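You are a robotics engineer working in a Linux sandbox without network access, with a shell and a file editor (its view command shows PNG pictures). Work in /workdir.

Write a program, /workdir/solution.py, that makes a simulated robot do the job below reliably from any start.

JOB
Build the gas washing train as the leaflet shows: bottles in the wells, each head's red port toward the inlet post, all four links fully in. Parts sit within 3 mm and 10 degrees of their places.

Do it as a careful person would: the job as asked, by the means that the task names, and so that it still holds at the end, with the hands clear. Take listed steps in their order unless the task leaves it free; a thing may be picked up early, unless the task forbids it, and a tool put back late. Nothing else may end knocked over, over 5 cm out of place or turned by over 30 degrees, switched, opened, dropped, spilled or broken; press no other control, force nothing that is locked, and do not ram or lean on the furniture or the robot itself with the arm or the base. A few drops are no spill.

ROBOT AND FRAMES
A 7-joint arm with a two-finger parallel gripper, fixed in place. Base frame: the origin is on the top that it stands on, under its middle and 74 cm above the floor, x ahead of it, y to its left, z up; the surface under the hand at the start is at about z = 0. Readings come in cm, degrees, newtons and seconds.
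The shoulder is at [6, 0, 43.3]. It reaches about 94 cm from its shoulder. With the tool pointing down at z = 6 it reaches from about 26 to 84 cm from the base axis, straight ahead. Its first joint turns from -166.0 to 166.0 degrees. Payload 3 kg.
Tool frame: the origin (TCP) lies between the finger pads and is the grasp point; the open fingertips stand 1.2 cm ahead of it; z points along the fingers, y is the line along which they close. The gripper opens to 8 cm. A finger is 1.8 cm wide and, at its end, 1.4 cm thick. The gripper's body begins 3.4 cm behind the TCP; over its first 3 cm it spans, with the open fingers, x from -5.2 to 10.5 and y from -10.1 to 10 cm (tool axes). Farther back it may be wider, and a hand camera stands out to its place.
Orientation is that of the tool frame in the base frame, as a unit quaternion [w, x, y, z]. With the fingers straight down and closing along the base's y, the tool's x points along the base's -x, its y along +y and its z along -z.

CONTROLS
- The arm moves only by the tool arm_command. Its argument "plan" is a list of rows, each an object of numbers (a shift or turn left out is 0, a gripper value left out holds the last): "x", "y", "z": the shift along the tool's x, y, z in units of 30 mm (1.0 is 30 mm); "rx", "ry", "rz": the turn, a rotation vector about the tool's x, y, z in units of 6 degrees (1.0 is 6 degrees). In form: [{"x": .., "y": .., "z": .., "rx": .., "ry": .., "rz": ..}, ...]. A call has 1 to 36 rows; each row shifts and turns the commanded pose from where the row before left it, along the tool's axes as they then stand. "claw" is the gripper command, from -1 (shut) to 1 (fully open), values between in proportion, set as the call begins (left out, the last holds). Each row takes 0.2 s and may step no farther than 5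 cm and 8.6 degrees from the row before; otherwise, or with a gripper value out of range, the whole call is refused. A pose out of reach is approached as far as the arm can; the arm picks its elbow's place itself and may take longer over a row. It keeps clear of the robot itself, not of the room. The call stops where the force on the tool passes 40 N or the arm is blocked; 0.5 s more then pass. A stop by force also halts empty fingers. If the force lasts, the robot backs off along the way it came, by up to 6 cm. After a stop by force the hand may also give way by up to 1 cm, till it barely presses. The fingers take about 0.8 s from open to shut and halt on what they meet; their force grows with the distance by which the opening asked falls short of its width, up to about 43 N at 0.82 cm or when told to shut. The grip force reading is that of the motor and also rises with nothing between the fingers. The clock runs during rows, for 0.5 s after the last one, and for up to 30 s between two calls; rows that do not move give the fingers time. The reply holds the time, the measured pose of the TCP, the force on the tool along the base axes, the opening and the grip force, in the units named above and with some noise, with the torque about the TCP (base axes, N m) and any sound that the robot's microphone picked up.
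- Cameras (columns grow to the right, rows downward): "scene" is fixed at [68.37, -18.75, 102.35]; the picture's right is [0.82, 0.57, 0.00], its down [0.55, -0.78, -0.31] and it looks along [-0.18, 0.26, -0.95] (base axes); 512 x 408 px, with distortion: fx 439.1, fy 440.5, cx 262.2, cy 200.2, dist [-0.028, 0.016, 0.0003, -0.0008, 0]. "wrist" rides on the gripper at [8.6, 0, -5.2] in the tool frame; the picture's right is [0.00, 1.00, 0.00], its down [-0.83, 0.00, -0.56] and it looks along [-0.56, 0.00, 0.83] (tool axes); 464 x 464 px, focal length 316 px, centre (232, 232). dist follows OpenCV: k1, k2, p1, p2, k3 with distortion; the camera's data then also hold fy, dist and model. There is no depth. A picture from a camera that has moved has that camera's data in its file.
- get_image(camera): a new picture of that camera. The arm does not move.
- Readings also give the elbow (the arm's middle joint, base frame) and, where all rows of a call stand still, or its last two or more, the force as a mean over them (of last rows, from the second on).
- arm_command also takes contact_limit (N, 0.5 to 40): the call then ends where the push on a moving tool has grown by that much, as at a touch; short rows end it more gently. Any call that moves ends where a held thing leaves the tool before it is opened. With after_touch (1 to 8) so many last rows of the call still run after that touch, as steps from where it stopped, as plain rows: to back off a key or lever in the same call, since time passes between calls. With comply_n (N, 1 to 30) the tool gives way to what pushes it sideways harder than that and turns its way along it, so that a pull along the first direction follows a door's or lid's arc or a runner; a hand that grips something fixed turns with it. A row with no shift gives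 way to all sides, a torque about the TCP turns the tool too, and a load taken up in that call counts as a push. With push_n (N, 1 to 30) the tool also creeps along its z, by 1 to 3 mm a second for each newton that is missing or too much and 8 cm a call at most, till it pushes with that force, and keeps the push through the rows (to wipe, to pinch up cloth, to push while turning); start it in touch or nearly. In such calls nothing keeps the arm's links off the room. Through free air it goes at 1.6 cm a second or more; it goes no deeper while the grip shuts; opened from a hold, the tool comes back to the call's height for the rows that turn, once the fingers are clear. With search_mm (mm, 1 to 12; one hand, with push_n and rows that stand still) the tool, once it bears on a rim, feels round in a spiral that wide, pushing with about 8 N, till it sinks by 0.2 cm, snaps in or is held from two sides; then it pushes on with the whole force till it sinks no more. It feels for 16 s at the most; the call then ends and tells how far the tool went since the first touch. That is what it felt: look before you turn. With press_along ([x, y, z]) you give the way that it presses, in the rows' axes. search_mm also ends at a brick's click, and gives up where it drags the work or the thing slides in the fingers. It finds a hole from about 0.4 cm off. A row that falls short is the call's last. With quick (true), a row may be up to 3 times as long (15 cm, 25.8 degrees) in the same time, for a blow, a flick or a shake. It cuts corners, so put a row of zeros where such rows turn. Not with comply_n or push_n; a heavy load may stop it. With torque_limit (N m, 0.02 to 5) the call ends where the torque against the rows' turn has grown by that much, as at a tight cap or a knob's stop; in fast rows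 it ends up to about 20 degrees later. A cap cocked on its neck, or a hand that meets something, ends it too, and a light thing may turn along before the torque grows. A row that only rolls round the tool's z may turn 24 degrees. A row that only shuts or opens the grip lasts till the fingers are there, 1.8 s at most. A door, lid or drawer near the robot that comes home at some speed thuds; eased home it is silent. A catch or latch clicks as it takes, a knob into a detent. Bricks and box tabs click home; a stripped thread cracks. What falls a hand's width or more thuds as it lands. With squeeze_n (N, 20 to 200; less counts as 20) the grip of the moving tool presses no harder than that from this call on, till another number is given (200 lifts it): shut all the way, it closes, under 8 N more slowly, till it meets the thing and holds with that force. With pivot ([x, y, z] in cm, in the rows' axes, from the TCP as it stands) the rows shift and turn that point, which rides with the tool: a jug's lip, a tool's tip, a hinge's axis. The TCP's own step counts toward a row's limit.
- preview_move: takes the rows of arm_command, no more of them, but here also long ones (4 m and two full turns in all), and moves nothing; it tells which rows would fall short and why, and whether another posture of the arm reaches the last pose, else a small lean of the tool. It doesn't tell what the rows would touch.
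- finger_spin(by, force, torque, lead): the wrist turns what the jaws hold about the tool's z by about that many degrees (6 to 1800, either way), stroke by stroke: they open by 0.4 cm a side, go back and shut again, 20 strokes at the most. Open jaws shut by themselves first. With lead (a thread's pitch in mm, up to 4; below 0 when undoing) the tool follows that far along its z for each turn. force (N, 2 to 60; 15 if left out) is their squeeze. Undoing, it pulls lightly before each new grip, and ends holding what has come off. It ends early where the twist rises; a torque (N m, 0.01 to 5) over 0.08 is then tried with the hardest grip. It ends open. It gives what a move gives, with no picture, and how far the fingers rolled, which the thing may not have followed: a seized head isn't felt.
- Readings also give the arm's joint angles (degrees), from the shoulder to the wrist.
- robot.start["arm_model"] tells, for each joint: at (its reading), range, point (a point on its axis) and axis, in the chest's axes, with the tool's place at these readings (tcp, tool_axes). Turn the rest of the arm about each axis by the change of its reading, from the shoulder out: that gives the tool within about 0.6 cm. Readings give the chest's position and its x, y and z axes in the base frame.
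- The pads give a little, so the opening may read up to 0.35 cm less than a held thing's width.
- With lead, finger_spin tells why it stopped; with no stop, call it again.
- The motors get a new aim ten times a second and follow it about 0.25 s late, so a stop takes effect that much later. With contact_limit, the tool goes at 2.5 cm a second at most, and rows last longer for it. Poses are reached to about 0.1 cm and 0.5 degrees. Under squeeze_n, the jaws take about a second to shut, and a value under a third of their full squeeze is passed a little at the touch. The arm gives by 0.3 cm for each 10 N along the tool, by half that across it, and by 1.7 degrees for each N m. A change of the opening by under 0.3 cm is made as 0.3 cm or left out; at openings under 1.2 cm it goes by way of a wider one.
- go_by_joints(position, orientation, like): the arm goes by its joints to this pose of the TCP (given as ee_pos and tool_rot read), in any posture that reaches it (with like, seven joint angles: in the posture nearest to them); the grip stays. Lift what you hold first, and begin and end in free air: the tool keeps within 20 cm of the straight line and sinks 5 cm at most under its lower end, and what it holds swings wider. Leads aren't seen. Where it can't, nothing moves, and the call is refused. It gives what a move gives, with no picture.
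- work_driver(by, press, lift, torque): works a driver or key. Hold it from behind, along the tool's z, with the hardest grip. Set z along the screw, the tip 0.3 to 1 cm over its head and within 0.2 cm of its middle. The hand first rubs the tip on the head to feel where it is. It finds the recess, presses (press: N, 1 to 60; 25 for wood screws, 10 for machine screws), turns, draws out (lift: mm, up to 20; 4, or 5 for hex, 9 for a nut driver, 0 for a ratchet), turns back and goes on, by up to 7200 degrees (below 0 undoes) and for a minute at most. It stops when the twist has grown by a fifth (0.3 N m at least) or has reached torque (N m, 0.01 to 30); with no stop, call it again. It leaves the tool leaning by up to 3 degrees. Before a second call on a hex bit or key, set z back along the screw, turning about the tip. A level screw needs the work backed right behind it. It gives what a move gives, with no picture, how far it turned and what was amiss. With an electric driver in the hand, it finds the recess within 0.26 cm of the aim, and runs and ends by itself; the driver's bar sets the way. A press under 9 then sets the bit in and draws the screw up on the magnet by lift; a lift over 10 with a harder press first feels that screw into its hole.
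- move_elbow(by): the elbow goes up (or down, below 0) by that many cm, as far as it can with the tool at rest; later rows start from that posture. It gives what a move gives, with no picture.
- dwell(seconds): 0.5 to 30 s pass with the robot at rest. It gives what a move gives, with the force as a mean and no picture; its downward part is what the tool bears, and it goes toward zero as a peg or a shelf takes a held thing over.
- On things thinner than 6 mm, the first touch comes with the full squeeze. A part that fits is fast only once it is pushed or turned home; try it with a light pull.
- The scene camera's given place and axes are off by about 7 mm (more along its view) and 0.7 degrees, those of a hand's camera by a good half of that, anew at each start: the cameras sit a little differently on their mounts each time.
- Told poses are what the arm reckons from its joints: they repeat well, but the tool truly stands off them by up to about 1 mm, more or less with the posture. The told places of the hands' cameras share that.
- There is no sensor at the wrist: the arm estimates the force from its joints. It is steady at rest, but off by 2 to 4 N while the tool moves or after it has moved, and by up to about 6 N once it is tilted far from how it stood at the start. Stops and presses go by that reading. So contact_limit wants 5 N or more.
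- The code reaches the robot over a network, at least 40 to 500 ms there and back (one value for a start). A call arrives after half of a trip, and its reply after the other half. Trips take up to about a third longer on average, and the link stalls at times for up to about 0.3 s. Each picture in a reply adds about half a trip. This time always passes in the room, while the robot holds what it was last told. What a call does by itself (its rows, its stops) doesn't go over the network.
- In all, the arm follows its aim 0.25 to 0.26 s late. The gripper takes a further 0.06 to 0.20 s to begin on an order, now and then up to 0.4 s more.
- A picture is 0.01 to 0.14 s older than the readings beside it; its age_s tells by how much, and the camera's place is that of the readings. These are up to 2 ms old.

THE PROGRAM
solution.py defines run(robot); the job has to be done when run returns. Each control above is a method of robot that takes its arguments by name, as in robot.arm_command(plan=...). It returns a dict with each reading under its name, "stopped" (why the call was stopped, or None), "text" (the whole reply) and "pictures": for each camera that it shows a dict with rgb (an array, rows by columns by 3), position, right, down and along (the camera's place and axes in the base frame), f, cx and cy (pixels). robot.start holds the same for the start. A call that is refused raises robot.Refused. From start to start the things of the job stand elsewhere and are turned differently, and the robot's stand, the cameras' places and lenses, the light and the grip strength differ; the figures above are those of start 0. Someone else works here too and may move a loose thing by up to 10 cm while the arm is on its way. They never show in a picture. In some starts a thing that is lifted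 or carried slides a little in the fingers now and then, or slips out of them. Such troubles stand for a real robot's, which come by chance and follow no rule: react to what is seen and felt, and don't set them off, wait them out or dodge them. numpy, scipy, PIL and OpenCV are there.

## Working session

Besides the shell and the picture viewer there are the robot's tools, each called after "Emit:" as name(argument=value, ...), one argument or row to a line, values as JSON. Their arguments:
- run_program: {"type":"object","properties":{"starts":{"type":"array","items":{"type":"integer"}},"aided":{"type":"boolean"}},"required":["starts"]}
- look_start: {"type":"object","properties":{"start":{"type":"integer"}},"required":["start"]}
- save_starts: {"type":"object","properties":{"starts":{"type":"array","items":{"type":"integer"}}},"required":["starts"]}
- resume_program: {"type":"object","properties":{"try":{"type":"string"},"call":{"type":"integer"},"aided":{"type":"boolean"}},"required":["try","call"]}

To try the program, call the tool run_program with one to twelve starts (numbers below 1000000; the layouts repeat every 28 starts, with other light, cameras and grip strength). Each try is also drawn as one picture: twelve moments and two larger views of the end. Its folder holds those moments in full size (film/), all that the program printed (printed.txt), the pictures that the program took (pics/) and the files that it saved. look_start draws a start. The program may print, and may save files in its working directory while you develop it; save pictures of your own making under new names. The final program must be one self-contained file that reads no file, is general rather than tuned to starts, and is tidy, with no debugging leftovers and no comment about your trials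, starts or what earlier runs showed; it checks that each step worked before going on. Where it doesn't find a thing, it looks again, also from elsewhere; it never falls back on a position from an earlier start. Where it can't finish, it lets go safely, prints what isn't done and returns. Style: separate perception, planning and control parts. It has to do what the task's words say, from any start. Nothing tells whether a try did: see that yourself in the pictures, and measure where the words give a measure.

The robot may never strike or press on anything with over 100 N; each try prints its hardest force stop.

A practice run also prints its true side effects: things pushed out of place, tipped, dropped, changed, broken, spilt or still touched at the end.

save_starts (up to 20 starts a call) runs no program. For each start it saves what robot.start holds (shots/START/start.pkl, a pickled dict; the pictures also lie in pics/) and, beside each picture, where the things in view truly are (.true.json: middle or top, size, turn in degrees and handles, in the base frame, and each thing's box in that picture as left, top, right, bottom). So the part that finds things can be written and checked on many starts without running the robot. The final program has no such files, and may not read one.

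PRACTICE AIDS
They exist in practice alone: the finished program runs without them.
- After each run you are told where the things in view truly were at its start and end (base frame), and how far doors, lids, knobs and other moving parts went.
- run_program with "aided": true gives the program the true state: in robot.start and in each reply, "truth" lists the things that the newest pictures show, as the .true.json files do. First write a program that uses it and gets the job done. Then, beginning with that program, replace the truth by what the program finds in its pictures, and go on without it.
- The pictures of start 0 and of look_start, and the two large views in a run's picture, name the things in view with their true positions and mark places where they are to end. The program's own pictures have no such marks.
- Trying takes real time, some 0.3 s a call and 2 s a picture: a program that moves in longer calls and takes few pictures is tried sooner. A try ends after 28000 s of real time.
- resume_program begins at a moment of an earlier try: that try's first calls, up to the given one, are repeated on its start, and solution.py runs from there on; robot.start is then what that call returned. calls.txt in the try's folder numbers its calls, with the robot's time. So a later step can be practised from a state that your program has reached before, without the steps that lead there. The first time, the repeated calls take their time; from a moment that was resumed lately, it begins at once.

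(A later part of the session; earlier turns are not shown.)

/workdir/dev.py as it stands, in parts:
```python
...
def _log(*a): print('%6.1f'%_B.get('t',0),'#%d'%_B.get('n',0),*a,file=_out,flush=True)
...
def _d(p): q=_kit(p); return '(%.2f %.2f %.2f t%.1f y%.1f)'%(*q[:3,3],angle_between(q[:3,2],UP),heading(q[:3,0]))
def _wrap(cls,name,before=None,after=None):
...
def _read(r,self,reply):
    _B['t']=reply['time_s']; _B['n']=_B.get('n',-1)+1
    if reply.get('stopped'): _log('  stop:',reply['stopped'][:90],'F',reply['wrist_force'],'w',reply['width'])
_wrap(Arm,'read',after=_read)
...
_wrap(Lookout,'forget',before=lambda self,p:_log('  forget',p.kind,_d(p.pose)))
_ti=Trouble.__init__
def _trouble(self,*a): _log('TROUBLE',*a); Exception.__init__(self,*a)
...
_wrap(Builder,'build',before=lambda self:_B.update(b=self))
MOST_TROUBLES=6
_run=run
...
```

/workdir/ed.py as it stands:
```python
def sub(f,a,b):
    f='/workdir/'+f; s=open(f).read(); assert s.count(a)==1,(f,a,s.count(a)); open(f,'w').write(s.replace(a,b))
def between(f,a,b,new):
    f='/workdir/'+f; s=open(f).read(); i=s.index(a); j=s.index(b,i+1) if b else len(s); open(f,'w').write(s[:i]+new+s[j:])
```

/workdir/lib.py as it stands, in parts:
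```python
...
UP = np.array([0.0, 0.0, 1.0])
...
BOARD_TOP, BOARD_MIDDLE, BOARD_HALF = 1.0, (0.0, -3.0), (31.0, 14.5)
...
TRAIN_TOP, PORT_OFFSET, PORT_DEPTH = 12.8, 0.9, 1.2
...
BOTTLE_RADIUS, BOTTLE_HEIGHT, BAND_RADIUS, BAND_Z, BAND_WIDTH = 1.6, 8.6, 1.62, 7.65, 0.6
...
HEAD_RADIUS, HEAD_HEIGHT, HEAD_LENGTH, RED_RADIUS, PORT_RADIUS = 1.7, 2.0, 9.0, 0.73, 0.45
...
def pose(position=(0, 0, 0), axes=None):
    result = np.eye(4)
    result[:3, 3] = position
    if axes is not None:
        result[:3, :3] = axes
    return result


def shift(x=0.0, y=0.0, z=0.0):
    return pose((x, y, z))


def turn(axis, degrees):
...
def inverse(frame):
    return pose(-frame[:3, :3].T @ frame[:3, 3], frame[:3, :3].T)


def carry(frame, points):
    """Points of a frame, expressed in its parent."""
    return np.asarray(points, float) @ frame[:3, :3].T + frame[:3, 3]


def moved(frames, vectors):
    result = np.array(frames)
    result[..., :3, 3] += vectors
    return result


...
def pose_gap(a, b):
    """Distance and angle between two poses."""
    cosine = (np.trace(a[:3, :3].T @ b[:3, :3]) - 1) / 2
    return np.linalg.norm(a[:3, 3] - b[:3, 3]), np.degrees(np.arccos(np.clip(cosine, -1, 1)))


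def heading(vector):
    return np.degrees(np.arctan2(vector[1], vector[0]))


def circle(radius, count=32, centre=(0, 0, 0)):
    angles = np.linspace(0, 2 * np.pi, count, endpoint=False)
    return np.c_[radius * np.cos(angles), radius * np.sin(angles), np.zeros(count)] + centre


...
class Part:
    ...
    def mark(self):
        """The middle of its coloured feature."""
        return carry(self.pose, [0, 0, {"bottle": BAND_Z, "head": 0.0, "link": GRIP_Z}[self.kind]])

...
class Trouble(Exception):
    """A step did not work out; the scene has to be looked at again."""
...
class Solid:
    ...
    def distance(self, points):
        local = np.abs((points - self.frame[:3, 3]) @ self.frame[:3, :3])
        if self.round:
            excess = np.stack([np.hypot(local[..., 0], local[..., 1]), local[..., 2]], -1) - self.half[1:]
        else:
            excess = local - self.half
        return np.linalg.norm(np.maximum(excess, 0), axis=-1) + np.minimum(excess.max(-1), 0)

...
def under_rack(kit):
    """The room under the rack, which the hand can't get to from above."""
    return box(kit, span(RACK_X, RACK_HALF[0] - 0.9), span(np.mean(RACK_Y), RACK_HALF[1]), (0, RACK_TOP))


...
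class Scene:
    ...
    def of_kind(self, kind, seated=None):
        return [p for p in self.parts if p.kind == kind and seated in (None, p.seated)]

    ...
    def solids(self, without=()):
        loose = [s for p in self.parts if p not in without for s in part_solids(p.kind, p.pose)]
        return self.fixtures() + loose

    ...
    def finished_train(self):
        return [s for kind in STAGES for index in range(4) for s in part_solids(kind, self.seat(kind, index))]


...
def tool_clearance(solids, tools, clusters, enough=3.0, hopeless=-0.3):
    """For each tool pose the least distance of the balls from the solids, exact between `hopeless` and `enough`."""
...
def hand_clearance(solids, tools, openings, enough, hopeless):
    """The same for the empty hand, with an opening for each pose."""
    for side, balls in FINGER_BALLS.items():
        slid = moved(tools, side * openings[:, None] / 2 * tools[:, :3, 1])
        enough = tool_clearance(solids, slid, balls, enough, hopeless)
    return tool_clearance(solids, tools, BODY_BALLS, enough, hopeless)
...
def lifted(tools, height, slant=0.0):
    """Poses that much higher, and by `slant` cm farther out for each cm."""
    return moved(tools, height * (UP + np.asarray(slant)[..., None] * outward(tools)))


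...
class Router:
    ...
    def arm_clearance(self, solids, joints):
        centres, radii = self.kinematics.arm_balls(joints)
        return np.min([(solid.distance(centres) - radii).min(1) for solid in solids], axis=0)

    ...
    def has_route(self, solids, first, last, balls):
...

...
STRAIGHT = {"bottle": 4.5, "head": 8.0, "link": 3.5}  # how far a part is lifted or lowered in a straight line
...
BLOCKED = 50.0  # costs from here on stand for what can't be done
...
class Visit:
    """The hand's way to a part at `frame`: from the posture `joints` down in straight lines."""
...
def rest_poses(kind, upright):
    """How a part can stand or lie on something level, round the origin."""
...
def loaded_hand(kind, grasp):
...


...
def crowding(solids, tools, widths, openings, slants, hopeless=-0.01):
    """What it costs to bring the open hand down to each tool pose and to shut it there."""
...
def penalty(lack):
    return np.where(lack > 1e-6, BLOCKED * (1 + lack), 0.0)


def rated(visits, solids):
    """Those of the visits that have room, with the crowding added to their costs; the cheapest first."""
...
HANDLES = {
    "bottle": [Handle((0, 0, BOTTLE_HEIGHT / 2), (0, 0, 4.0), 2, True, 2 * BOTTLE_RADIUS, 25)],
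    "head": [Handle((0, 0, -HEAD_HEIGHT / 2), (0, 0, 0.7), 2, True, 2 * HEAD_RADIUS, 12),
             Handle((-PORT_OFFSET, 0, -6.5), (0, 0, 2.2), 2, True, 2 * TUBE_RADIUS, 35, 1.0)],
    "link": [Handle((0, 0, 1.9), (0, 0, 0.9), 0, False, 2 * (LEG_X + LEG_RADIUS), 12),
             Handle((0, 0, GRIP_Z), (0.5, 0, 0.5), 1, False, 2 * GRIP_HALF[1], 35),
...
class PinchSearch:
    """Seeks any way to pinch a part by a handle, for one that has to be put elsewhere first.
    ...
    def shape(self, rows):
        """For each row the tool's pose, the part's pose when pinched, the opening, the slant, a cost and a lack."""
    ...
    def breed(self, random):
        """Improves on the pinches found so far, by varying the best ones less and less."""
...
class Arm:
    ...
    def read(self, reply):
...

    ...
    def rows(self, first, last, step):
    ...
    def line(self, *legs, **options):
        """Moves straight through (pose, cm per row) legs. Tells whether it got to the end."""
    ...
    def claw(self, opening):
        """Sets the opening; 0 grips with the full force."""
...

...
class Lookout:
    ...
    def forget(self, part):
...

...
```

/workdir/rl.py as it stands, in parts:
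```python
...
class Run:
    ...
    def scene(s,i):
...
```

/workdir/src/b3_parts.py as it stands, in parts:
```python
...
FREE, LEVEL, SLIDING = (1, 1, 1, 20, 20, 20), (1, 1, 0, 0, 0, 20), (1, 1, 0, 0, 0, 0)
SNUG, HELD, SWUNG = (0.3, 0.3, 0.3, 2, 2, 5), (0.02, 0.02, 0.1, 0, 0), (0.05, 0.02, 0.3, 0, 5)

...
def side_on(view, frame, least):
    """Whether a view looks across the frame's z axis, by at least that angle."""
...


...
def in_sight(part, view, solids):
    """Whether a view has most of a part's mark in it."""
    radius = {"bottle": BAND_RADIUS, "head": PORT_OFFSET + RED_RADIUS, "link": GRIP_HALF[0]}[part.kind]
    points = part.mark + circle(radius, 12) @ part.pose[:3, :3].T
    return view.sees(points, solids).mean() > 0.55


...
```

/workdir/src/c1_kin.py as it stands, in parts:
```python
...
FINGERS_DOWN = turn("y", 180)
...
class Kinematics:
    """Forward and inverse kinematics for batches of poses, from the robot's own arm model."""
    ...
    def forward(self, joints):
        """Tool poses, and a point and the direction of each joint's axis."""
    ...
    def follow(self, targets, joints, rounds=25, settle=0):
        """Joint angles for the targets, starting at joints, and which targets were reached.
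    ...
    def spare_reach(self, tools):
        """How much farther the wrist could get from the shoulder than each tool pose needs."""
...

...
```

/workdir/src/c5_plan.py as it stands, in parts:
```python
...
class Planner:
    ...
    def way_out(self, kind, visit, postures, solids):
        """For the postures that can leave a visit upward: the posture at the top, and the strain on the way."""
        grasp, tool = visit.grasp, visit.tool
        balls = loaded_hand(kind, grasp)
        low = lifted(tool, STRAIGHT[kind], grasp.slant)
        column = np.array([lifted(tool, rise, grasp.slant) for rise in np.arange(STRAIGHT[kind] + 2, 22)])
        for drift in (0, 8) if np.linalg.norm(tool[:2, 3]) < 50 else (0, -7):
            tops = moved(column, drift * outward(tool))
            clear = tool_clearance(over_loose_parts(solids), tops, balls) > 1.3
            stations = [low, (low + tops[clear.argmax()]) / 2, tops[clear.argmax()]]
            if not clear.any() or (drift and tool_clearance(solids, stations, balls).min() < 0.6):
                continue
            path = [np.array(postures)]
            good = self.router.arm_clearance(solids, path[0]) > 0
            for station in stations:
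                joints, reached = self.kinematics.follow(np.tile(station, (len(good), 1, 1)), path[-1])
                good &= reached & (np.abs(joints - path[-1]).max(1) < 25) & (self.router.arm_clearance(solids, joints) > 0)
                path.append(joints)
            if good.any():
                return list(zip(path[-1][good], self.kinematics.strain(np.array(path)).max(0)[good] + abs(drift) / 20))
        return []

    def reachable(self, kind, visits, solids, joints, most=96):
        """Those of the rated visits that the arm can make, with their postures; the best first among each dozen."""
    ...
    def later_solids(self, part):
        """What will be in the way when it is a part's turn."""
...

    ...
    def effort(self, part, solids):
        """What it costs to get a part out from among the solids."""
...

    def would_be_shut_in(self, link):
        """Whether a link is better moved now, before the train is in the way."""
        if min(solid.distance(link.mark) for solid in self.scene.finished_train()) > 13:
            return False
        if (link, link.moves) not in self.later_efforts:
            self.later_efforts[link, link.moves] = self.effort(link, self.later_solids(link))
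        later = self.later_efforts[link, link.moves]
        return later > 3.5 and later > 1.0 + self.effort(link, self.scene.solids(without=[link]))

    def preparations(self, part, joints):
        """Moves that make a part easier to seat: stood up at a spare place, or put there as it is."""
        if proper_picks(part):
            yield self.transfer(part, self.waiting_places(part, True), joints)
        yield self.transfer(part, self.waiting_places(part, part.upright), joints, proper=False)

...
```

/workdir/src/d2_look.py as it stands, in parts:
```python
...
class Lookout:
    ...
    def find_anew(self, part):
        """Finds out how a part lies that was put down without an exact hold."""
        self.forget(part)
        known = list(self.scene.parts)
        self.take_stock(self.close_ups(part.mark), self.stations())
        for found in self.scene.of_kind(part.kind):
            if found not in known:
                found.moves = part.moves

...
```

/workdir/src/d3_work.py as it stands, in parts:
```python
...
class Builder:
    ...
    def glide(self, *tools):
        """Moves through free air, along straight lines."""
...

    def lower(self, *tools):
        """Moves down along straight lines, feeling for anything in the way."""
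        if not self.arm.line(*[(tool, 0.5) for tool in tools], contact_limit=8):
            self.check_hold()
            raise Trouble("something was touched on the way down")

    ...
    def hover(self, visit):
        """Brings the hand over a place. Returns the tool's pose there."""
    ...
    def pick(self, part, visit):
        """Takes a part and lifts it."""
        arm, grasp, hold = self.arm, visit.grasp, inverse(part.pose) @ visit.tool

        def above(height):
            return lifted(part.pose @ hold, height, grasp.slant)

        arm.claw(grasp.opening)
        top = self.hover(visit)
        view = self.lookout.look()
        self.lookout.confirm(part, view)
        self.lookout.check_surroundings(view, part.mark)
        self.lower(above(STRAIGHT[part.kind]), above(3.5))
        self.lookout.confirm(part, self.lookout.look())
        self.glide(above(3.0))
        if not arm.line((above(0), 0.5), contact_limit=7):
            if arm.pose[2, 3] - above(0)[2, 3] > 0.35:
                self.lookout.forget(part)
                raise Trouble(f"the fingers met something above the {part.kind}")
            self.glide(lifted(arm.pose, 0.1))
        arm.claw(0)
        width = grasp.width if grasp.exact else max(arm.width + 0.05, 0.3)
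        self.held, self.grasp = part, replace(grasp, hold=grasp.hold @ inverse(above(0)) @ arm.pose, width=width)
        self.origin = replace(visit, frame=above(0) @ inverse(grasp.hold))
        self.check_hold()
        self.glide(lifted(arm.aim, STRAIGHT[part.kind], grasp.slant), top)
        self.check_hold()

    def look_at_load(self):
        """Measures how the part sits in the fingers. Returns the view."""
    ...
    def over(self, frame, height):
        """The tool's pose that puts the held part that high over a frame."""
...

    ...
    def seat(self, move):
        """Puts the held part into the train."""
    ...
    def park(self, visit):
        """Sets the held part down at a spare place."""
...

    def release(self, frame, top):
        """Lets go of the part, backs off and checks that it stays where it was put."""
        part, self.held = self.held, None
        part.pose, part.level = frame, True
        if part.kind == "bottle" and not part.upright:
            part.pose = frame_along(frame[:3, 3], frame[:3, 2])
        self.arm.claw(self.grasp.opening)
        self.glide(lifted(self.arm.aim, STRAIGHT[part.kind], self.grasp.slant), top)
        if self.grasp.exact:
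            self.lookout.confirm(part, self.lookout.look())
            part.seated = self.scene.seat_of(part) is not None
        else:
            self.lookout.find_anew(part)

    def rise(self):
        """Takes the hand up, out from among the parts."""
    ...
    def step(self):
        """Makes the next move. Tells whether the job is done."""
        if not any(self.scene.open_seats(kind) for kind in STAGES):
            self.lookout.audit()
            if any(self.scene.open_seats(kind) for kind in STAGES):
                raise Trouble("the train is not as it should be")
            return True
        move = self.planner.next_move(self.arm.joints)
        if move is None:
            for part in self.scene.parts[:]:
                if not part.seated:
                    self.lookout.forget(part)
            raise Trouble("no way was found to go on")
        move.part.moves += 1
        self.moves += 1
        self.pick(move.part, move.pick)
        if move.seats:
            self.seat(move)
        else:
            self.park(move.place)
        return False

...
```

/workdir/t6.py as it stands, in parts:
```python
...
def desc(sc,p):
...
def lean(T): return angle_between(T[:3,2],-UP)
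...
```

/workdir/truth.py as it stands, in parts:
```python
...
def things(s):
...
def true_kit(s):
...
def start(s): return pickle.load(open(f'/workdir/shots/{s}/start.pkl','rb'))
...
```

```bash
cd /workdir && export OMP_NUM_THREADS=1 && python3 - <<'E'
from ed import *
sub('src/b3_parts.py','''    """Whether a view has most of a part's mark in it."""
''','''    """Whether a view has most of a part's mark in it. A bottle's band doesn't show from straight above."""
    if part.kind == "bottle" and not side_on(view, part.pose @ shift(z=BAND_Z), 22):
        return False
''')
sub('src/b3_parts.py','(0.02, 0.02, 0.1, 0, 0), (0.05, 0.02, 0.3, 0, 5)','(0.03, 0.06, 0.1, 0, 0), (0.05, 0.06, 0.3, 0, 5)')
between('src/d3_work.py','        if not arm.line((above(0), 0.5), contact_limit=7):','        self.origin =','''        if not any(arm.line((above(0), 0.5), contact_limit=7) or pose_gap(arm.pose, above(0))[0] < 0.35 for _ in range(2)):
            self.lookout.forget(part)
            arm.router.shunned.append(visit.joints)
            raise Trouble(f"the hand met something on its way to the {part.kind}")
        if arm.stopped:
            self.glide(lifted(arm.pose, 0.1))
        arm.claw(0)
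        off = inverse(above(0)) @ arm.pose
        off[1, 3] = 0  # the fingers bring the part to their middle
        width = grasp.width if grasp.exact else max(arm.width + 0.05, 0.3)
        self.held, self.grasp = part, replace(grasp, hold=grasp.hold @ off, width=width)
''')
sub('src/d3_work.py','''        if move is None:
''','''        if move is None:
            self.arm.router.shunned.clear()
''')
sub('src/c5_plan.py','good = self.router.arm_clearance(solids, path[0]) > 0','good = self.router.arm_clearance(solids, path[0]) > 0.5')
sub('src/c5_plan.py','''                good &= reached & (np.abs(joints - path[-1]).max(1) < 25) & (self.router.arm_clearance(solids, joints) > 0)
''','''                good &= reached & (np.abs(joints - path[-1]).max(1) < 25)
                good &= self.router.arm_clearance(solids, joints) > 0.5
''')
sub('dev.py',"""reply['wrist_force'],'w',reply['width'])""","""reply['wrist_force'],'w',reply['width'],'at',reply['ee_pos'])""")
sub('dev.py',"reply['stopped'][:90]","reply['stopped'][:70]")
sub('dev.py','MOST_TROUBLES=6','MOST_TROUBLES=10')
E
python3 build.py dev.py; timeout 500 python3 t24.py 020 "[(0,0),(0.5,0)]" v; grep -h LANDED runs/017*/dev.txt | cut -c1-220
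```

```text
159
   020_start39 31 bottleL [ 0.44 -0.04 -0.03] t2.9 [0.7  0.36] [0.43 0.11]
0 0 2s bottle n44 med[0.09 0.06 0.23] bad 0 | bottleL n4 med[0.07 0.04 0.23] bad 1 | head n48 med[0.08 0.05 0.24] bad 0 | link n55 med[0.1  0.06 0.22] bad 0 | linkL n8 med[0.08 0.03 0.24] bad 0
   020_start39 31 bottleL [ 0.45 -0.04 -0.03] t3.2 [0.7  0.36] [0.43 0.11]
0.5 0 7s bottle n44 med[0.08 0.06 0.23] bad 0 | bottleL n4 med[0.07 0.03 0.23] bad 1 | head n48 med[0.07 0.06 0.24] bad 0 | link n55 med[0.1  0.06 0.22] bad 0 | linkL n8 med[0.08 0.07 0.24] bad 0
 210.8 #138 LANDED [29.7  -6.27  5.51] 180 62.0 [1.0, 10.0] views 35 42
 251.2 #165 LANDED [18.7  -4.56  5.31] 13 -36.0 [0.4, 10.2] views 44 51
 292.5 #193 LANDED [10.2  -2.05 10.31] 55 -5.0 [5.8, 14.9] views 53 60
 332.9 #219 LANDED [ 23.69 -11.27   9.41] 50 12.0 [4.7, 14.1] views 62 69
 228.8 #149 LANDED [11.13 -0.08  8.25] 0 52.0 [3.8, 12.8] views 38 45
 267.8 #176 LANDED [ 22.02 -10.69   5.65] 151 171.0 [0.7, 10.8] views 47 54
 309.1 #203 LANDED [22.66 -0.87  5.45] 138 -160.0 [0.8, 10.2] views 56 63
 349.6 #231 LANDED [ 16.5  -11.68   2.55] 89 -49.0 [0.2, 5.1] views 65 72
 220.9 #145 LANDED [20.74  7.09  2.65] 89 163.0 [0.2, 5.1] views 38 45
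 257.8 #171 LANDED [23.16 -6.48  7.65] 18 -86.0 [2.7, 12.4] views 47 54
 296.7 #198 LANDED [20.82  2.92  5.75] 171 154.0 [0.9, 10.5] views 56 63
 335.5 #225 LANDED [22.02 -0.97  5.65] 145 139.0 [0.8, 10.5] views 65 72
 210.9 #146 LANDED [17.19  5.31  2.54] 90 -84.0 [0.7, 4.6] views 35 42
 238.5 #166 LANDED ? 44 48
 283.7 #195 LANDED [ 20.53 -13.57   1.64] 72 104.0 [-1.7, 5.4] views 50 57
 311.0 #215 LANDED ? 59 63
```

```bash
cd /workdir && export OMP_NUM_THREADS=1 && for f in runs/01[2-9]*/dev.txt runs/020*/dev.txt; do awk -v f=$f '/ MOVE /{mv=$3" "$4" "$5; for(i=1;i<=NF;i++) if($i~/^w[0-9]/) w=$i} /confirm/{c=$1; cn=$2} /held v/{c=$1; cn=$2"H"} /stop:.*left the tool/{print f,mv,w,"last look",c,cn,"slip",$1,$2,$4,$5,$6,$7}' $f; done | cut -c6-; grep -A12 "MOVE 6 " runs/020_start40/dev.txt | cut -c1-150; sed -n 163,169p runs/020_start40/calls.txt
```

```text
012_start4/dev.txt MOVE 0 link w1.3 last look 55.8 #33 slip 67.0 #39 the held thing left
012_start4/dev.txt MOVE 1 link w1.3 last look 90.0 #57H slip 91.7 #58 stopped in row 3:
015_start15/dev.txt MOVE 0 link w1.3 last look 103.0 #54H slip 105.1 #55 stopped in row 7:
015_start15/dev.txt MOVE 2 bottle w3.2 last look 173.8 #96 slip 180.6 #100 stopped in row 6:
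015_start18/dev.txt MOVE 0 link w1.3 last look 67.8 #40 slip 74.6 #44 stopped in row 6:
015_start21/dev.txt MOVE 3 bottle w3.2 last look 138.4 #90 slip 144.2 #94 stopped in row 5:
018_start0/dev.txt MOVE 13 link w4.4 last look 551.5 #312 slip 557.9 #316 stopped in row 4:
020_start32/dev.txt MOVE 0 link w1.3 last look 63.7 #32 slip 70.4 #37 the held thing left
020_start32/dev.txt MOVE 14 link w4.4 last look 733.2 #382 slip 745.7 #389 the held thing left
020_start32/dev.txt MOVE 16 link w4.4 last look 838.7 #437 slip 845.1 #441 stopped in row 6:
020_start32/dev.txt MOVE 18 link w4.4 last look 933.3 #486 slip 939.6 #490 stopped in row 5:
020_start39/dev.txt MOVE 2 bottle w3.2 last look 186.5 #102 slip 193.3 #106 stopped in row 6:
020_start40/dev.txt MOVE 6 head w3.4 last look 243.2 #163 slip 249.5 #167 stopped in row 4:
020_start46/dev.txt MOVE 0 link w1.3 last look 104.9 #42 slip 112.1 #46 stopped in row 6:
 234.7 #158 MOVE 6 head (23.53 6.28 11.40 t0.0 y-22.3) SEAT (0.00 0.00 12.80 t0.0 y0.0)  w3.4 lean 0/0 cost 2.4 0.9 cpu 0
 239.3 #161   confirm v43 head  [0.83 0.74] d [-0.06 -0.05  0.  ] (23.47 6.23 11.40 t0.0 y-21.0) ERR[-0.09 -0.01 -0.03] tt0
 243.2 #163   confirm v44 head  [0.83 0.52] d [0.02 0.05 0.  ] (23.49 6.25 11.40 t0.0 y-20.4) ERR[-0.08  0.01 -0.03] tt0
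 249.5 #167   stop: stopped in row 4: the held thing left the tool; the commanded pose is now the measured one F [-0.1, -0.7, -1.1] w 0.0
 249.5 #167   forget head (23.47 6.21 19.14 t0.0 y-20.4)
 249.5 #167 TROUBLE the head is not in the fingers
 257.6 #174 STOCK 48 views; missing []
 257.6 #174     head (23.50 -12.30 11.40 t0.0 y23.8) level
 257.6 #174     link (8.99 -16.01 1.00 t0.0 y25.1) level
 257.6 #174     link (-3.59 -12.49 1.00 t0.0 y0.1) level
 257.6 #174     link (-17.82 -16.12 1.00 t0.0 y28.9) level
 257.6 #174     link (-9.10 -7.30 1.00 t0.0 y73.2) level
 257.6 #174     head (23.48 6.19 11.40 t0.0 y-18.1) level
163 243.4 s get_image
164 244.5 s arm_command
165 246.4 s arm_command
166 247.9 s arm_command
167 249.5 s arm_command
168 251.2 s arm_command
169 253.7 s go_by_joints
```

```bash
cd /workdir && export OMP_NUM_THREADS=1 && cat t6.py; python3 - <<'E'
from truth import *
for s in (1,13,2,17):
    k=true_kit(s); print(s,k[:3,3],heading(k[:3,0]))
    for t in things(s):
        if t['name'] in('tube link','gas washing bottle','gas train leaflet'): print('   ',t['name'][:9],t['centre'],carry(inverse(k),t['centre']),t.get('yaw'),t.get('tilt'),t['size'],'r %.1f'%np.hypot(*t['centre'][:2]))
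E
```

```text
from truth import *
import sys,time
def desc(sc,p):
    q=inverse(sc.kit)@p
    return f"({q[0,3]:.1f},{q[1,3]:.1f},{q[2,3]:.1f})"
def lean(T): return angle_between(T[:3,2],-UP)
def sim(s,sc,verbose=True):
    sc.suspects=[]; K=Kinematics(start(s)); R=Router(K); P=Planner(R,sc); q=np.array(start(s)['joint angles'],float)
    n=0; t00=time.time()
    while any(sc.open_seats(k) for k in STAGES) and n<30:
        t0=time.time(); m=P.next_move(q)
        if m is None: pickle.dump((sc,q),open(f'scenes/stuck{s}.pkl','wb')); print(s,'STUCK',[(p.kind,desc(sc,p.pose),round(p.tilt)) for p in sc.parts if not p.seated],flush=True); return False
        g=m.pick.grasp; sol=sc.solids(without=[m.part]); hb=hand_balls(g.opening)
        r1=next(R.routes(sc.solids(),q,m.pick.joints,hb),None); r2=next(R.routes(sol,m.pick.joints,m.place.joints,hb+load_balls(m.part.kind,inverse(g.hold))),None)
        if (verbose and (not m.seats or not m.part.upright or m.cost>5.5)) or r1 is None or r2 is None:
            print(s,n,m.part.kind,desc(sc,m.part.pose),'t%.0f'%m.part.tilt,'->','SEAT' if m.seats else desc(sc,m.place.frame),'' if g.exact else 'PINCH o%.1f s%.2f a%.0f'%(g.opening,g.slant,pose_gap(m.pick.frame,m.part.pose)[1]),'w%.1f'%g.width,
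              'lean %.0f/%.0f'%(lean(m.pick.tool),lean(m.place.tool)),'c %.1f %.1f'%(m.pick.cost,m.place.cost),'r',r1 and len(r1),r2 and len(r2),'%.0fs'%(time.time()-t0),flush=True)
        p=m.part; p.pose=m.place.frame; p.moves+=1; p.seated=m.seats; p.level=True; q=m.place.joints; n+=1
        if p.kind=='bottle' and not p.upright: p.pose=frame_along(p.pose[:3,3],p.pose[:3,2])
    print(s,'done',n,'moves %.0fs'%(time.time()-t00),flush=True); return True
if __name__=='__main__':
    for s in map(int,sys.argv[1:]): sim(s,pickle.load(open(f'scenes/{s}.pkl','rb')))
1 [54.5 13.7  0. ] 0.0
    gas washi [50.0, -1.9, 5.3] [ -4.5 -15.6   5.3] 98.0 0 [3.2, 3.2, 8.6] r 50.0
    tube link [32.6, 20.9, 3.3] [-21.9   7.2   3.3] 13.0 0 [4.6, 1.3, 4.5] r 38.7
    gas washi [18.1, 20.0, 1.6] [-36.4   6.3   1.6] -89.0 90 [3.2, 3.2, 8.6] r 27.0
    tube link [54.6, 5.1, 3.3] [ 0.1 -8.6  3.3] -148.0 0 [4.6, 1.3, 4.5] r 54.8
    gas washi [53.7, 29.3, 2.3] [-0.8 15.6  2.3] -3.0 80 [3.2, 3.2, 8.6] r 61.2
    tube link [46.1, 5.9, 3.3] [-8.4 -7.8  3.3] 126.0 0 [4.6, 1.3, 4.5] r 46.5
    gas washi [27.8, 5.2, 5.3] [-26.7  -8.5   5.3] 0.0 0 [3.2, 3.2, 8.6] r 28.3
    tube link [87.3, 14.5, 0.9] [32.8  0.8  0.9] -11.0 90 [4.6, 1.3, 4.5] r 88.5
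    gas train [53.8, 42.9, 13.3] [-0.7 29.2 13.3] -3.0 0 [42.0, 19.3, 26.5] r 68.8
13 [54.5  8.7  0. ] 0.0
    gas washi [32.8, 16.6, 5.3] [-21.7   7.9   5.3] -163.0 0 [3.2, 3.2, 8.6] r 36.8
    tube link [72.0, -0.3, 3.3] [17.5 -9.   3.3] -139.0 0 [4.6, 1.3, 4.5] r 72.0
    gas washi [26.7, 15.8, 5.3] [-27.8   7.1   5.3] -63.0 0 [3.2, 3.2, 8.6] r 31.0
    tube link [63.0, 0.5, 3.3] [ 8.5 -8.2  3.3] 141.0 0 [4.6, 1.3, 4.5] r 63.0
    gas washi [48.3, 16.9, 5.3] [-6.2  8.2  5.3] 72.0 0 [3.2, 3.2, 8.6] r 51.2
    tube link [55.0, 1.0, 3.3] [ 0.5 -7.7  3.3] -82.0 0 [4.6, 1.3, 4.5] r 55.0
    gas washi [27.8, 0.2, 5.3] [-26.7  -8.5   5.3] 0.0 0 [3.2, 3.2, 8.6] r 27.8
    tube link [84.4, 14.6, 1.7] [29.9  5.9  1.7] -45.0 90 [4.6, 1.3, 4.5] r 85.7
2 [54.5  8.7  0. ] 0.0
    gas washi [35.1, -3.6, 5.3] [-19.4 -12.3   5.3] -139.0 0 [3.2, 3.2, 8.6] r 35.3
    tube link [50.1, -6.5, 3.3] [ -4.4 -15.2   3.3] -180.0 0 [4.6, 1.3, 4.5] r 50.5
    gas washi [26.2, -8.2, 5.3] [-28.3 -16.9   5.3] 99.0 0 [3.2, 3.2, 8.6] r 27.5
    tube link [61.2, 1.4, 3.3] [ 6.7 -7.3  3.3] -172.0 0 [4.6, 1.3, 4.5] r 61.2
    gas washi [28.2, 17.8, 5.3] [-26.3   9.1   5.3] -156.0 0 [3.2, 3.2, 8.6] r 33.3
    tube link [52.1, 0.5, 3.3] [-2.4 -8.2  3.3] -146.0 0 [4.6, 1.3, 4.5] r 52.1
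    gas washi [27.8, 0.2, 5.3] [-26.7  -8.5   5.3] 0.0 0 [3.2, 3.2, 8.6] r 27.8
    tube link [85.2, -4.7, 1.7] [ 30.7 -13.4   1.7] -9.0 90 [4.6, 1.3, 4.5] r 85.3
17 [59.5 13.7  0. ] 0.0
    gas washi [61.5, -2.8, 5.3] [  2.  -16.5   5.3] -2.0 0 [3.2, 3.2, 8.6] r 61.6
    tube link [43.1, -2.4, 1.7] [-16.4 -16.1   1.7] -131.0 90 [4.6, 1.3, 4.5] r 43.2
    gas washi [54.1, 24.8, 5.3] [-5.4 11.1  5.3] -132.0 0 [3.2, 3.2, 8.6] r 59.5
    tube link [54.0, 7.0, 3.3] [-5.5 -6.7  3.3] -5.0 0 [4.6, 1.3, 4.5] r 54.5
    gas washi [24.0, 18.6, 1.6] [-35.5   4.9   1.6] -91.0 90 [3.2, 3.2, 8.6] r 30.4
    tube link [61.7, 5.6, 3.3] [ 2.2 -8.1  3.3] -27.0 0 [4.6, 1.3, 4.5] r 62.0
    gas washi [32.8, 5.2, 5.3] [-26.7  -8.5   5.3] 0.0 0 [3.2, 3.2, 8.6] r 33.2
    tube link [88.6, -9.2, 0.7] [ 29.1 -22.9   0.7] 101.0 90 [4.6, 1.3, 4.5] r 89.1
```

```bash
cd /workdir && python3 - <<'E'
import cv2,numpy as np
a=[cv2.imread(f'shots/{s}/pics/000_scene.png') for s in (1,13,29,41) if cv2.imread(f'shots/{s}/pics/000_scene.png') is not None]
cv2.imwrite('v/a.png',np.hstack([cv2.resize(x,(768,612),interpolation=cv2.INTER_CUBIC) for x in a[:2]]))
E
```

```text
[ WARN:0@0.050] global loadsave.cpp:275 findDecoder imread_('shots/41/pics/000_scene.png'): can't open/read file: check file path/integrity
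```

View /workdir/v/a.png

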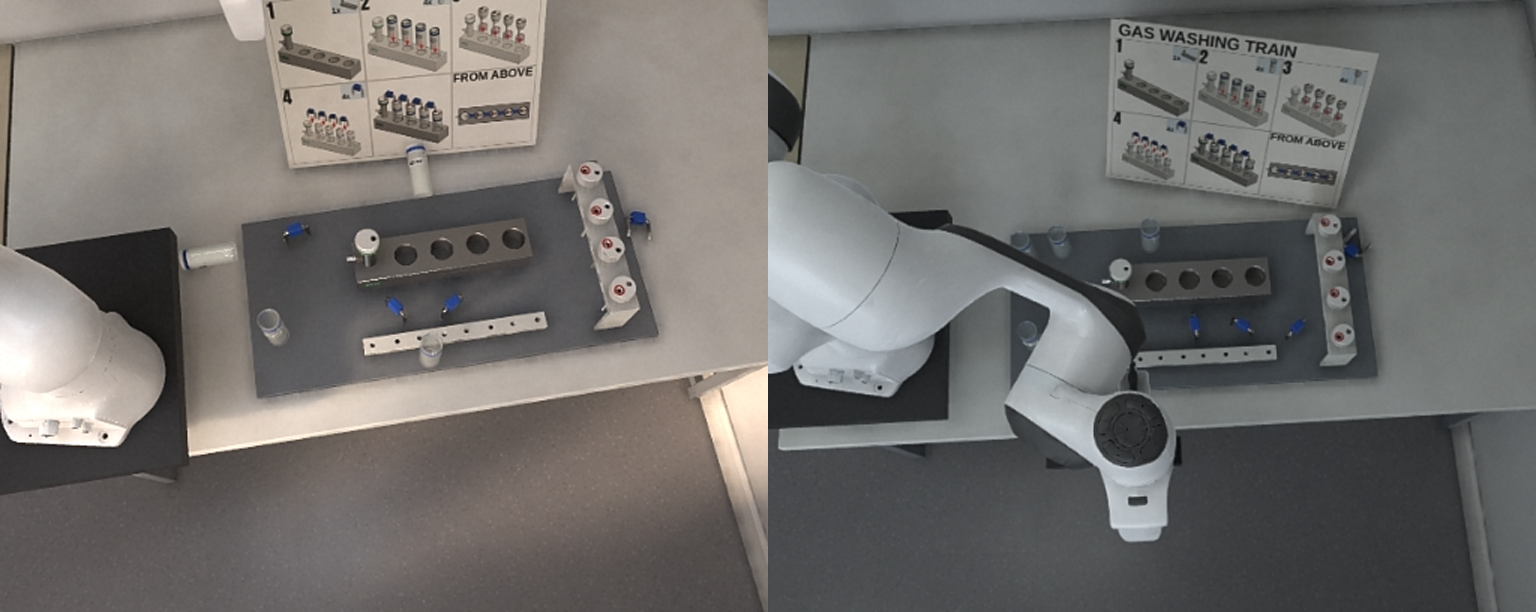

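```bash
cd /workdir && export OMP_NUM_THREADS=1 && ls scenes | tr '\n' ' '; cat > t30.py <<'E'
from truth import *
import sys,time
s=int(sys.argv[1]); sc,q=pickle.load(open(f'scenes/stuck{s}.pkl','rb')); sc.suspects=[]
K=Kinematics(start(s)); p=[p for p in sc.parts if not p.seated][0]; L=inverse(sc.kit)@p.pose
print([(p.kind) for p in sc.parts if not p.seated]); print(L.round(2)); print('legs',carry(L,[(-1.9,0,0),(1.9,0,0),(-1.9,0,3.3),(1.9,0,3.3),(0,0,3.6)]))
sol=sc.solids(without=[p])+[under_rack(sc.kit)]; rnd=np.random.default_rng(1)
for h in HANDLES['link']:
    S=PinchSearch(K,p,h,sol)
    for _ in range(8): S.breed(rnd)
    i=S.costs.argmin(); T,F,o,sl,c,lack=S.shape(S.rows[i:i+1]); t=inverse(sc.kit)@T[0]
    print('w%.1f cost %.1f'%(h.width,S.costs[i]),'tcp',t[:3,3],'z',t[:3,2],'x',t[:3,0],'open %.1f'%o[0],'spare %.2f'%K.spare_reach(T)[0],'room %.2f'%hand_clearance([x for x in sol if not x.floor],T,o,np.array([3.]),-3)[0],'drag %.1f'%(2.5*S.rows[i,8]**3),S.rows[i,3:8])
E
python3 t30.py 1 > o1.txt & python3 t30.py 13 > o2.txt; wait; cat o1.txt o2.txt
```

```text
0.pkl 1.pkl 10.pkl 11.pkl 12.pkl 13.pkl 14.pkl 15.pkl 16.pkl 17.pkl 18.pkl 19.pkl 2.pkl 20.pkl 21.pkl 23.pkl 24.pkl 5.pkl 6.pkl 7.pkl 8.pkl 9.pkl stuck1.pkl stuck13.pkl stuck17.pkl stuck20.pkl stuck23.pkl stuck24.pkl stuck7.pkl stuck9.pkl ['link']
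[[-0.94  0.27  0.2  32.4 ]
 [ 0.21 -0.01  0.98 -1.36]
 [ 0.27  0.96 -0.05  1.01]
 [ 0.    0.    0.    1.  ]]
legs [[34.19 -1.75  0.5 ]
 [30.62 -0.97  1.52]
 [34.85  1.48  0.33]
 [31.27  2.26  1.35]
 [33.12  2.16  0.83]]
w4.4 cost 235.1 tcp [30.63  0.3   2.32] z [ 0.14  0.62 -0.77] x [0.37 0.69 0.62] open 7.9 spare -0.09 room -2.36 drag 2.2 [-0.44  0.22 -0.76 -0.63  1.  ]
w1.3 cost 226.7 tcp [32.96  2.58  2.32] z [ 0.46 -0.24 -0.86] x [0.88 0.27 0.39] open 3.5 spare 0.30 room -0.66 drag -0.6 [ 1.    0.88  0.9  -1.    1.  ]
w1.8 cost 69.2 tcp [33.8   0.76  1.93] z [ 0.46  0.   -0.89] x [0.89 0.01 0.46] open 6.6 spare 0.52 room 0.04 drag -1.3 [-1.    1.    0.06 -0.77  0.53]
w0.6 cost 97.0 tcp [34.03  1.01  1.91] z [ 0.43  0.14 -0.89] x [0.89 0.12 0.45] open 7.9 spare 0.27 room 0.11 drag 2.5 [ 0.12 -0.12 -1.   -1.    1.  ]
w0.6 cost 102.1 tcp [31.62 -1.03  2.41] z [ 0.19  0.29 -0.94] x [0.93 0.26 0.27] open 5.8 spare 0.38 room -0.47 drag -1.1 [ 0.27  0.62 -0.33 -1.    1.  ]
['link']
[[ 0.5   0.47 -0.73 31.57]
 [-0.77 -0.14 -0.62  7.21]
 [-0.39  0.87  0.29  0.99]
 [ 0.    0.    0.    1.  ]]
legs [[30.62  8.68  1.74]
 [32.51  5.74  0.25]
 [28.21  6.64  2.7 ]
 [30.1   3.7   1.2 ]
 [28.93  4.99  2.03]]
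w4.4 cost 104.1 tcp [30.78  6.09  2.66] z [ 0.15  0.34 -0.93] x [0.88 0.39 0.28] open 5.9 spare 0.30 room -0.65 drag 0.0 [ 0.07 -0.05 -0.22 -1.    1.  ]
w1.3 cost 186.1 tcp [27.98  4.96  3.59] z [ 0.15 -0.48 -0.86] x [-0.66 -0.7   0.28] open 3.3 spare 0.36 room -1.81 drag 0.3 [-1.   -0.63  1.   -0.91  1.  ]
w1.8 cost 149.7 tcp [28.17  2.98  4.02] z [ 0.04 -0.26 -0.96] x [-0.84  0.51 -0.17] open 7.9 spare 0.34 room -1.44 drag 2.5 [-0.41  1.    0.13  0.99  1.  ]
w0.6 cost 93.9 tcp [29.28  5.77  3.57] z [ 0.18 -0.14 -0.97] x [-0.98  0.05 -0.19] open 7.9 spare 1.47 room -0.34 drag 2.0 [-0.65 -1.    0.33  0.38  1.  ]
w0.6 cost 80.9 tcp [32.42  3.19  1.63] z [ 0.29 -0.   -0.96] x [ 0.96 -0.    0.29] open 7.9 spare 0.37 room -0.09 drag -2.2 [-0.38  1.   -0.79 -1.    1.  ]
```

```bash
cd /workdir && export OMP_NUM_THREADS=1
cat > src/c6_tow.py <<'E'


@dataclass
class Tow:
    """The dip tube of the held head goes down between a lying link's legs at `start` and draws it to `end`."""
    link: Part
    start: Visit
    end: Visit


class TowPlanner:
    """Plans how a link that lies out of the fingers' reach is drawn to open ground."""

    HOVER = 0.25  # of the tube's tip over the floor

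    def __init__(self, planner, link, solids):
        self.planner, self.kinematics, self.link, self.solids = planner, planner.kinematics, link, solids
        self.floors, self.others = [s for s in solids if s.floor], [s for s in solids if not s.floor]

    def skims(self, point, radius):
        """Whether the floor is level just under a point, as far as the radius round it."""
        gaps = np.min([solid.distance(point + circle(radius, 8)) for solid in self.floors], axis=0)
        return np.abs(gaps - self.HOVER).max() < 0.02

    def hook(self):
        """The point between the legs for the tube's tip, or None."""
        table = self.planner.scene.kit[2, 3]
        height = table + self.HOVER + BOARD_TOP * (self.link.mark[2] - table > BOARD_TOP + 0.45)
        spots = carry(self.link.pose, [(x, 0, z) for x in (0, -0.8, 0.8) for z in (1.7, 1.0)]) * [1, 1, 0] + height * UP
        return next((spot for spot in spots if self.skims(spot, 0.3)), None)

    def frames_at(self, point, tilts, yaws):
        """Frames at a point whose z axes lean toward the robot."""
        bearing = heading(point - self.kinematics.shoulder)
        return [pose(point) @ turn("z", bearing) @ turn("y", -tilt) @ turn("z", yaw) for tilt in tilts for yaw in yaws]

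    def ground_cost(self, point):
        """What it costs the open hand to get down to a point on the floor."""
        tools = np.array(self.frames_at(point + 1.7 * UP, (0, 8, 16, 24, 32), (0, 180))) @ FINGERS_DOWN
        costs = crowding(self.solids, tools, *np.outer([4.4, 6.5, 0], np.ones(len(tools))))
        return (costs + penalty(np.maximum(0.6 - self.kinematics.spare_reach(tools), 0))).min()

    def ways(self, hook):
        """Level ways that keep the link on the hook and end on open ground, the best first."""
        kit, found = inverse(self.planner.scene.kit), []
        for aside in range(-84, 85, 6):
            ahead, before = turn("z", heading(self.link.pose[:3, 2]) + aside)[:3, 0], BLOCKED
            for length in range(2, 30, 2):
                point = hook + length * ahead
                on_table = (np.abs(carry(kit, point)[:2] - BOARD_MIDDLE) < np.add(BOARD_HALF, (8, 5))).all()
                if not (on_table and self.skims(point, min(0.3 + length / 12, 1.2))
                        and min(solid.distance(point + UP) for solid in self.others) > 2.2):
                    break
                cost = self.ground_cost(point)
                found.append((max(cost, before) + length / 40 + (aside / 90) ** 2, length * ahead))
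                before = cost
        return [way for cost, way in sorted(found, key=lambda option: option[0]) if cost < BLOCKED]

    def drawn(self, start, way):
        """The visit at the end of a way, if the arm can follow it from the visit `start`; else None."""
        joints = start.joints[None]
        for share in np.linspace(0, 1, 6):
            joints, reached = self.kinematics.follow(moved(start.tool, share * way)[None], joints)
            if not reached[0] or self.planner.router.arm_clearance(self.solids, joints)[0] < 0.5:
                return None
        end = replace(start, frame=moved(start.frame, way))
        return next((replace(end, joints=top) for top, _ in self.planner.way_out("head", end, joints, self.solids)), None)

    def plan(self, grasp, joints):
        """The tow with a head that is held by the grasp, or None."""
        hook, balls = self.hook(), loaded_hand("head", grasp)
        if hook is None:
            return None
        frames = self.frames_at(hook, (0, 6, 12, 18, 24), range(0, 360, 20)) @ shift(PORT_OFFSET, 0, HEAD_LENGTH)
        visits = rated([Visit(grasp, frame, 0.0) for frame in frames], self.solids)
        for way in self.ways(hook)[:12]:
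            steps = [share * way + rise * UP for share in np.linspace(0, 1, 15) for rise in (0, 4 * (share in (0, 1)))]
            clear = [visit for visit in visits
                     if self.kinematics.spare_reach(np.array([visit.tool, moved(visit.tool, way)])).min() > 0.5
                     and tool_clearance(self.others, [moved(visit.tool, step) for step in steps], balls).min() > 0.4]
            for start in self.planner.reachable("head", clear, self.solids, joints, 24):
                end = self.drawn(start, way)
                if end is not None and self.planner.router.has_route(self.solids, joints, start.joints, balls):
                    return Tow(self.link, start, end)
        return None


def needed_tow(planner, head, grasp, joints):
    """A tow that the held head can do for a link that couldn't be taken otherwise, or None."""
    for link in planner.scene.of_kind("link", seated=False):
        if abs(link.pose[2, 1]) > 0.6 and planner.later_effort(link) > 11:
            tow = TowPlanner(planner, link, planner.scene.solids(without=[head, link])).plan(grasp, joints)
            if tow is not None:
                return tow
    return None
E
python3 - <<'E'
from ed import *
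between('src/c5_plan.py','    def would_be_shut_in','    def preparations','''    def later_effort(self, link):
        """The same for a link when it is its turn."""
        if (link, link.moves) not in self.later_efforts:
            self.later_efforts[link, link.moves] = self.effort(link, self.later_solids(link))
        return self.later_efforts[link, link.moves]

    def would_be_shut_in(self, link):
        """Whether a link is better moved now, before the train is in the way."""
        if min(solid.distance(link.mark) for solid in self.scene.finished_train()) > 13:
            return False
        later = self.later_effort(link)
        return later > 3.5 and later > 1.0 + self.effort(link, self.scene.solids(without=[link]))

''')
sub('src/d2_look.py','''        """Finds out how a part lies that was put down without an exact hold."""
        self.forget(part)
''','''        """Finds out how a forgotten part lies, from about where it is thought to be."""
''')
sub('src/d3_work.py','''        else:
            self.lookout.find_anew(part)
''','''        else:
            self.lookout.forget(part)
            self.lookout.find_anew(part)
''')
sub('src/d3_work.py','''    def release(self''','''    def draw(self, tow):
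        """Hooks a link with the held head's dip tube and draws it along."""
        self.hover(tow.start)
        self.look_at_load()
        self.lower(self.over(tow.start.frame, 3.0))
        self.look_at_load()
        self.lookout.forget(tow.link)
        self.lower(self.over(tow.start.frame, 0))
        first = self.arm.pose
        self.lower(self.over(tow.end.frame, 0))
        tow.link.pose = moved(tow.link.pose, self.arm.pose[:3, 3] - first[:3, 3])
        self.glide(lifted(self.arm.aim, STRAIGHT["head"]), self.arm.kinematics.forward(tow.end.joints)[0][0])

    def release(self''')
sub('src/d3_work.py','''        if move.seats:
            self.seat(move)
        else:
            self.park(move.place)
''','''        tow = None
        if move.seats and move.part.kind == "head":
            tow = needed_tow(self.planner, self.held, self.grasp, self.arm.joints)
        if tow is not None:
            self.draw(tow)
        if move.seats:
            self.seat(move)
        else:
            self.park(move.place)
        if tow is not None:
            self.lookout.find_anew(tow.link)
''')
sub('src/d3_work.py','''        """Moves down along straight lines, feeling for anything in the way."""''','''        """Moves slowly along straight lines, feeling for anything in the way."""''')
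sub('src/d3_work.py','something was touched on the way down','something was touched on the way')
import re
s=open('src/d3_work.py').read().replace('self.lower(','self.creep(').replace('def lower(','def creep('); open('src/d3_work.py','w').write(s)
sub('dev.py',"_ti=Trouble","""_wrap(None,'needed_tow',after=lambda t,*a:t and _log('TOW',_d(t.link.pose),_d(t.start.frame@shift(-PORT_OFFSET,0,-HEAD_LENGTH)),'->',_d(t.end.frame@shift(-PORT_OFFSET,0,-HEAD_LENGTH)),'cost %.1f'%t.start.cost))
_ti=Trouble""")
sub('lg.sh','MOVE|','MOVE|TOW|')
sub('t6.py','''        p=m.part; p.pose''','''        if m.seats and m.part.kind=='head':
            t0=time.time(); tow=needed_tow(P,m.part,g,m.pick.joints)
            if tow:
                tip=shift(-PORT_OFFSET,0,-HEAD_LENGTH); way=tow.end.frame[:3,3]-tow.start.frame[:3,3]; L=tow.link
                print(s,n,'TOW',desc(sc,tow.start.frame@tip),desc(sc,tow.end.frame@tip),'tilt %.0f cost %.1f'%(lean(tow.start.tool),tow.start.cost),tow.start.joints.round(),'%.0fs'%(time.time()-t0),flush=True)
                e=(tow.end.frame@tip)[:3,3]; L.pose=pose(e-0.25*UP)@turn('z',heading(way)-90+TW)@rest_poses('link',False)[1]; L.moves+=1; L.level=True
        p=m.part; p.pose''')
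sub('t6.py','import sys,time','import sys,time,os\nTW=float(os.environ.get("TW",0))')
E
cat build.py; python3 build.py dev.py; (timeout 550 python3 t6.py 1 > o1.txt 2>&1 & timeout 550 python3 t6.py 13 > o2.txt 2>&1; wait); cat o1.txt o2.txt
```

```text
import glob,sys
files=sorted(glob.glob('/workdir/src/*.py'))
src=''.join(open(f).read() for f in files)
open('/workdir/lib.py','w').write(src)
extra=''.join('\n'+open(f).read() for f in sys.argv[1:])
open('/workdir/solution.py','w').write(src.rstrip('\n')+'\n'+extra)
1 0 link (-8.4,-7.8,1.0) t0 -> (12.0,9.0,1.0)  w1.3 lean 0/0 c 2.4 1.7 r 1 2 12s
1 1 link (0.1,-8.6,1.0) t0 -> (6.0,-7.5,1.0)  w1.3 lean 0/0 c 0.2 2.7 r 1 2 12s
1 3 bottle (-32.1,6.3,1.6) t90 -> (-28.2,-8.9,2.6) PINCH o6.2 s0.19 a3 w3.2 lean 7/7 c 2.6 2.1 r 1 2 7s
1 4 bottle (-28.2,-8.9,2.6) t90 -> SEAT  w3.2 lean 44/46 c 1.5 1.0 r 3 3 2s
1 5 bottle (-0.8,11.4,1.7) t81 -> (-23.7,-7.3,2.6) PINCH o4.9 s0.00 a2 w3.2 lean 2/7 c 1.0 2.2 r 2 2 5s
1 6 bottle (-23.7,-7.3,2.6) t90 -> SEAT  w3.2 lean 48/42 c 2.7 2.8 r 2 2 2s
1 STUCK [('link', '(32.4,-1.4,1.0)', 93)]
13 10 link (17.5,-9.0,1.0) t0 -> (-18.0,-14.5,1.0) PINCH o4.5 s0.00 a2 w0.6 lean 29/29 c 2.5 2.4 r 2 2 47s
13 STUCK [('link', '(31.5,7.5,1.6)', 90)]
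```

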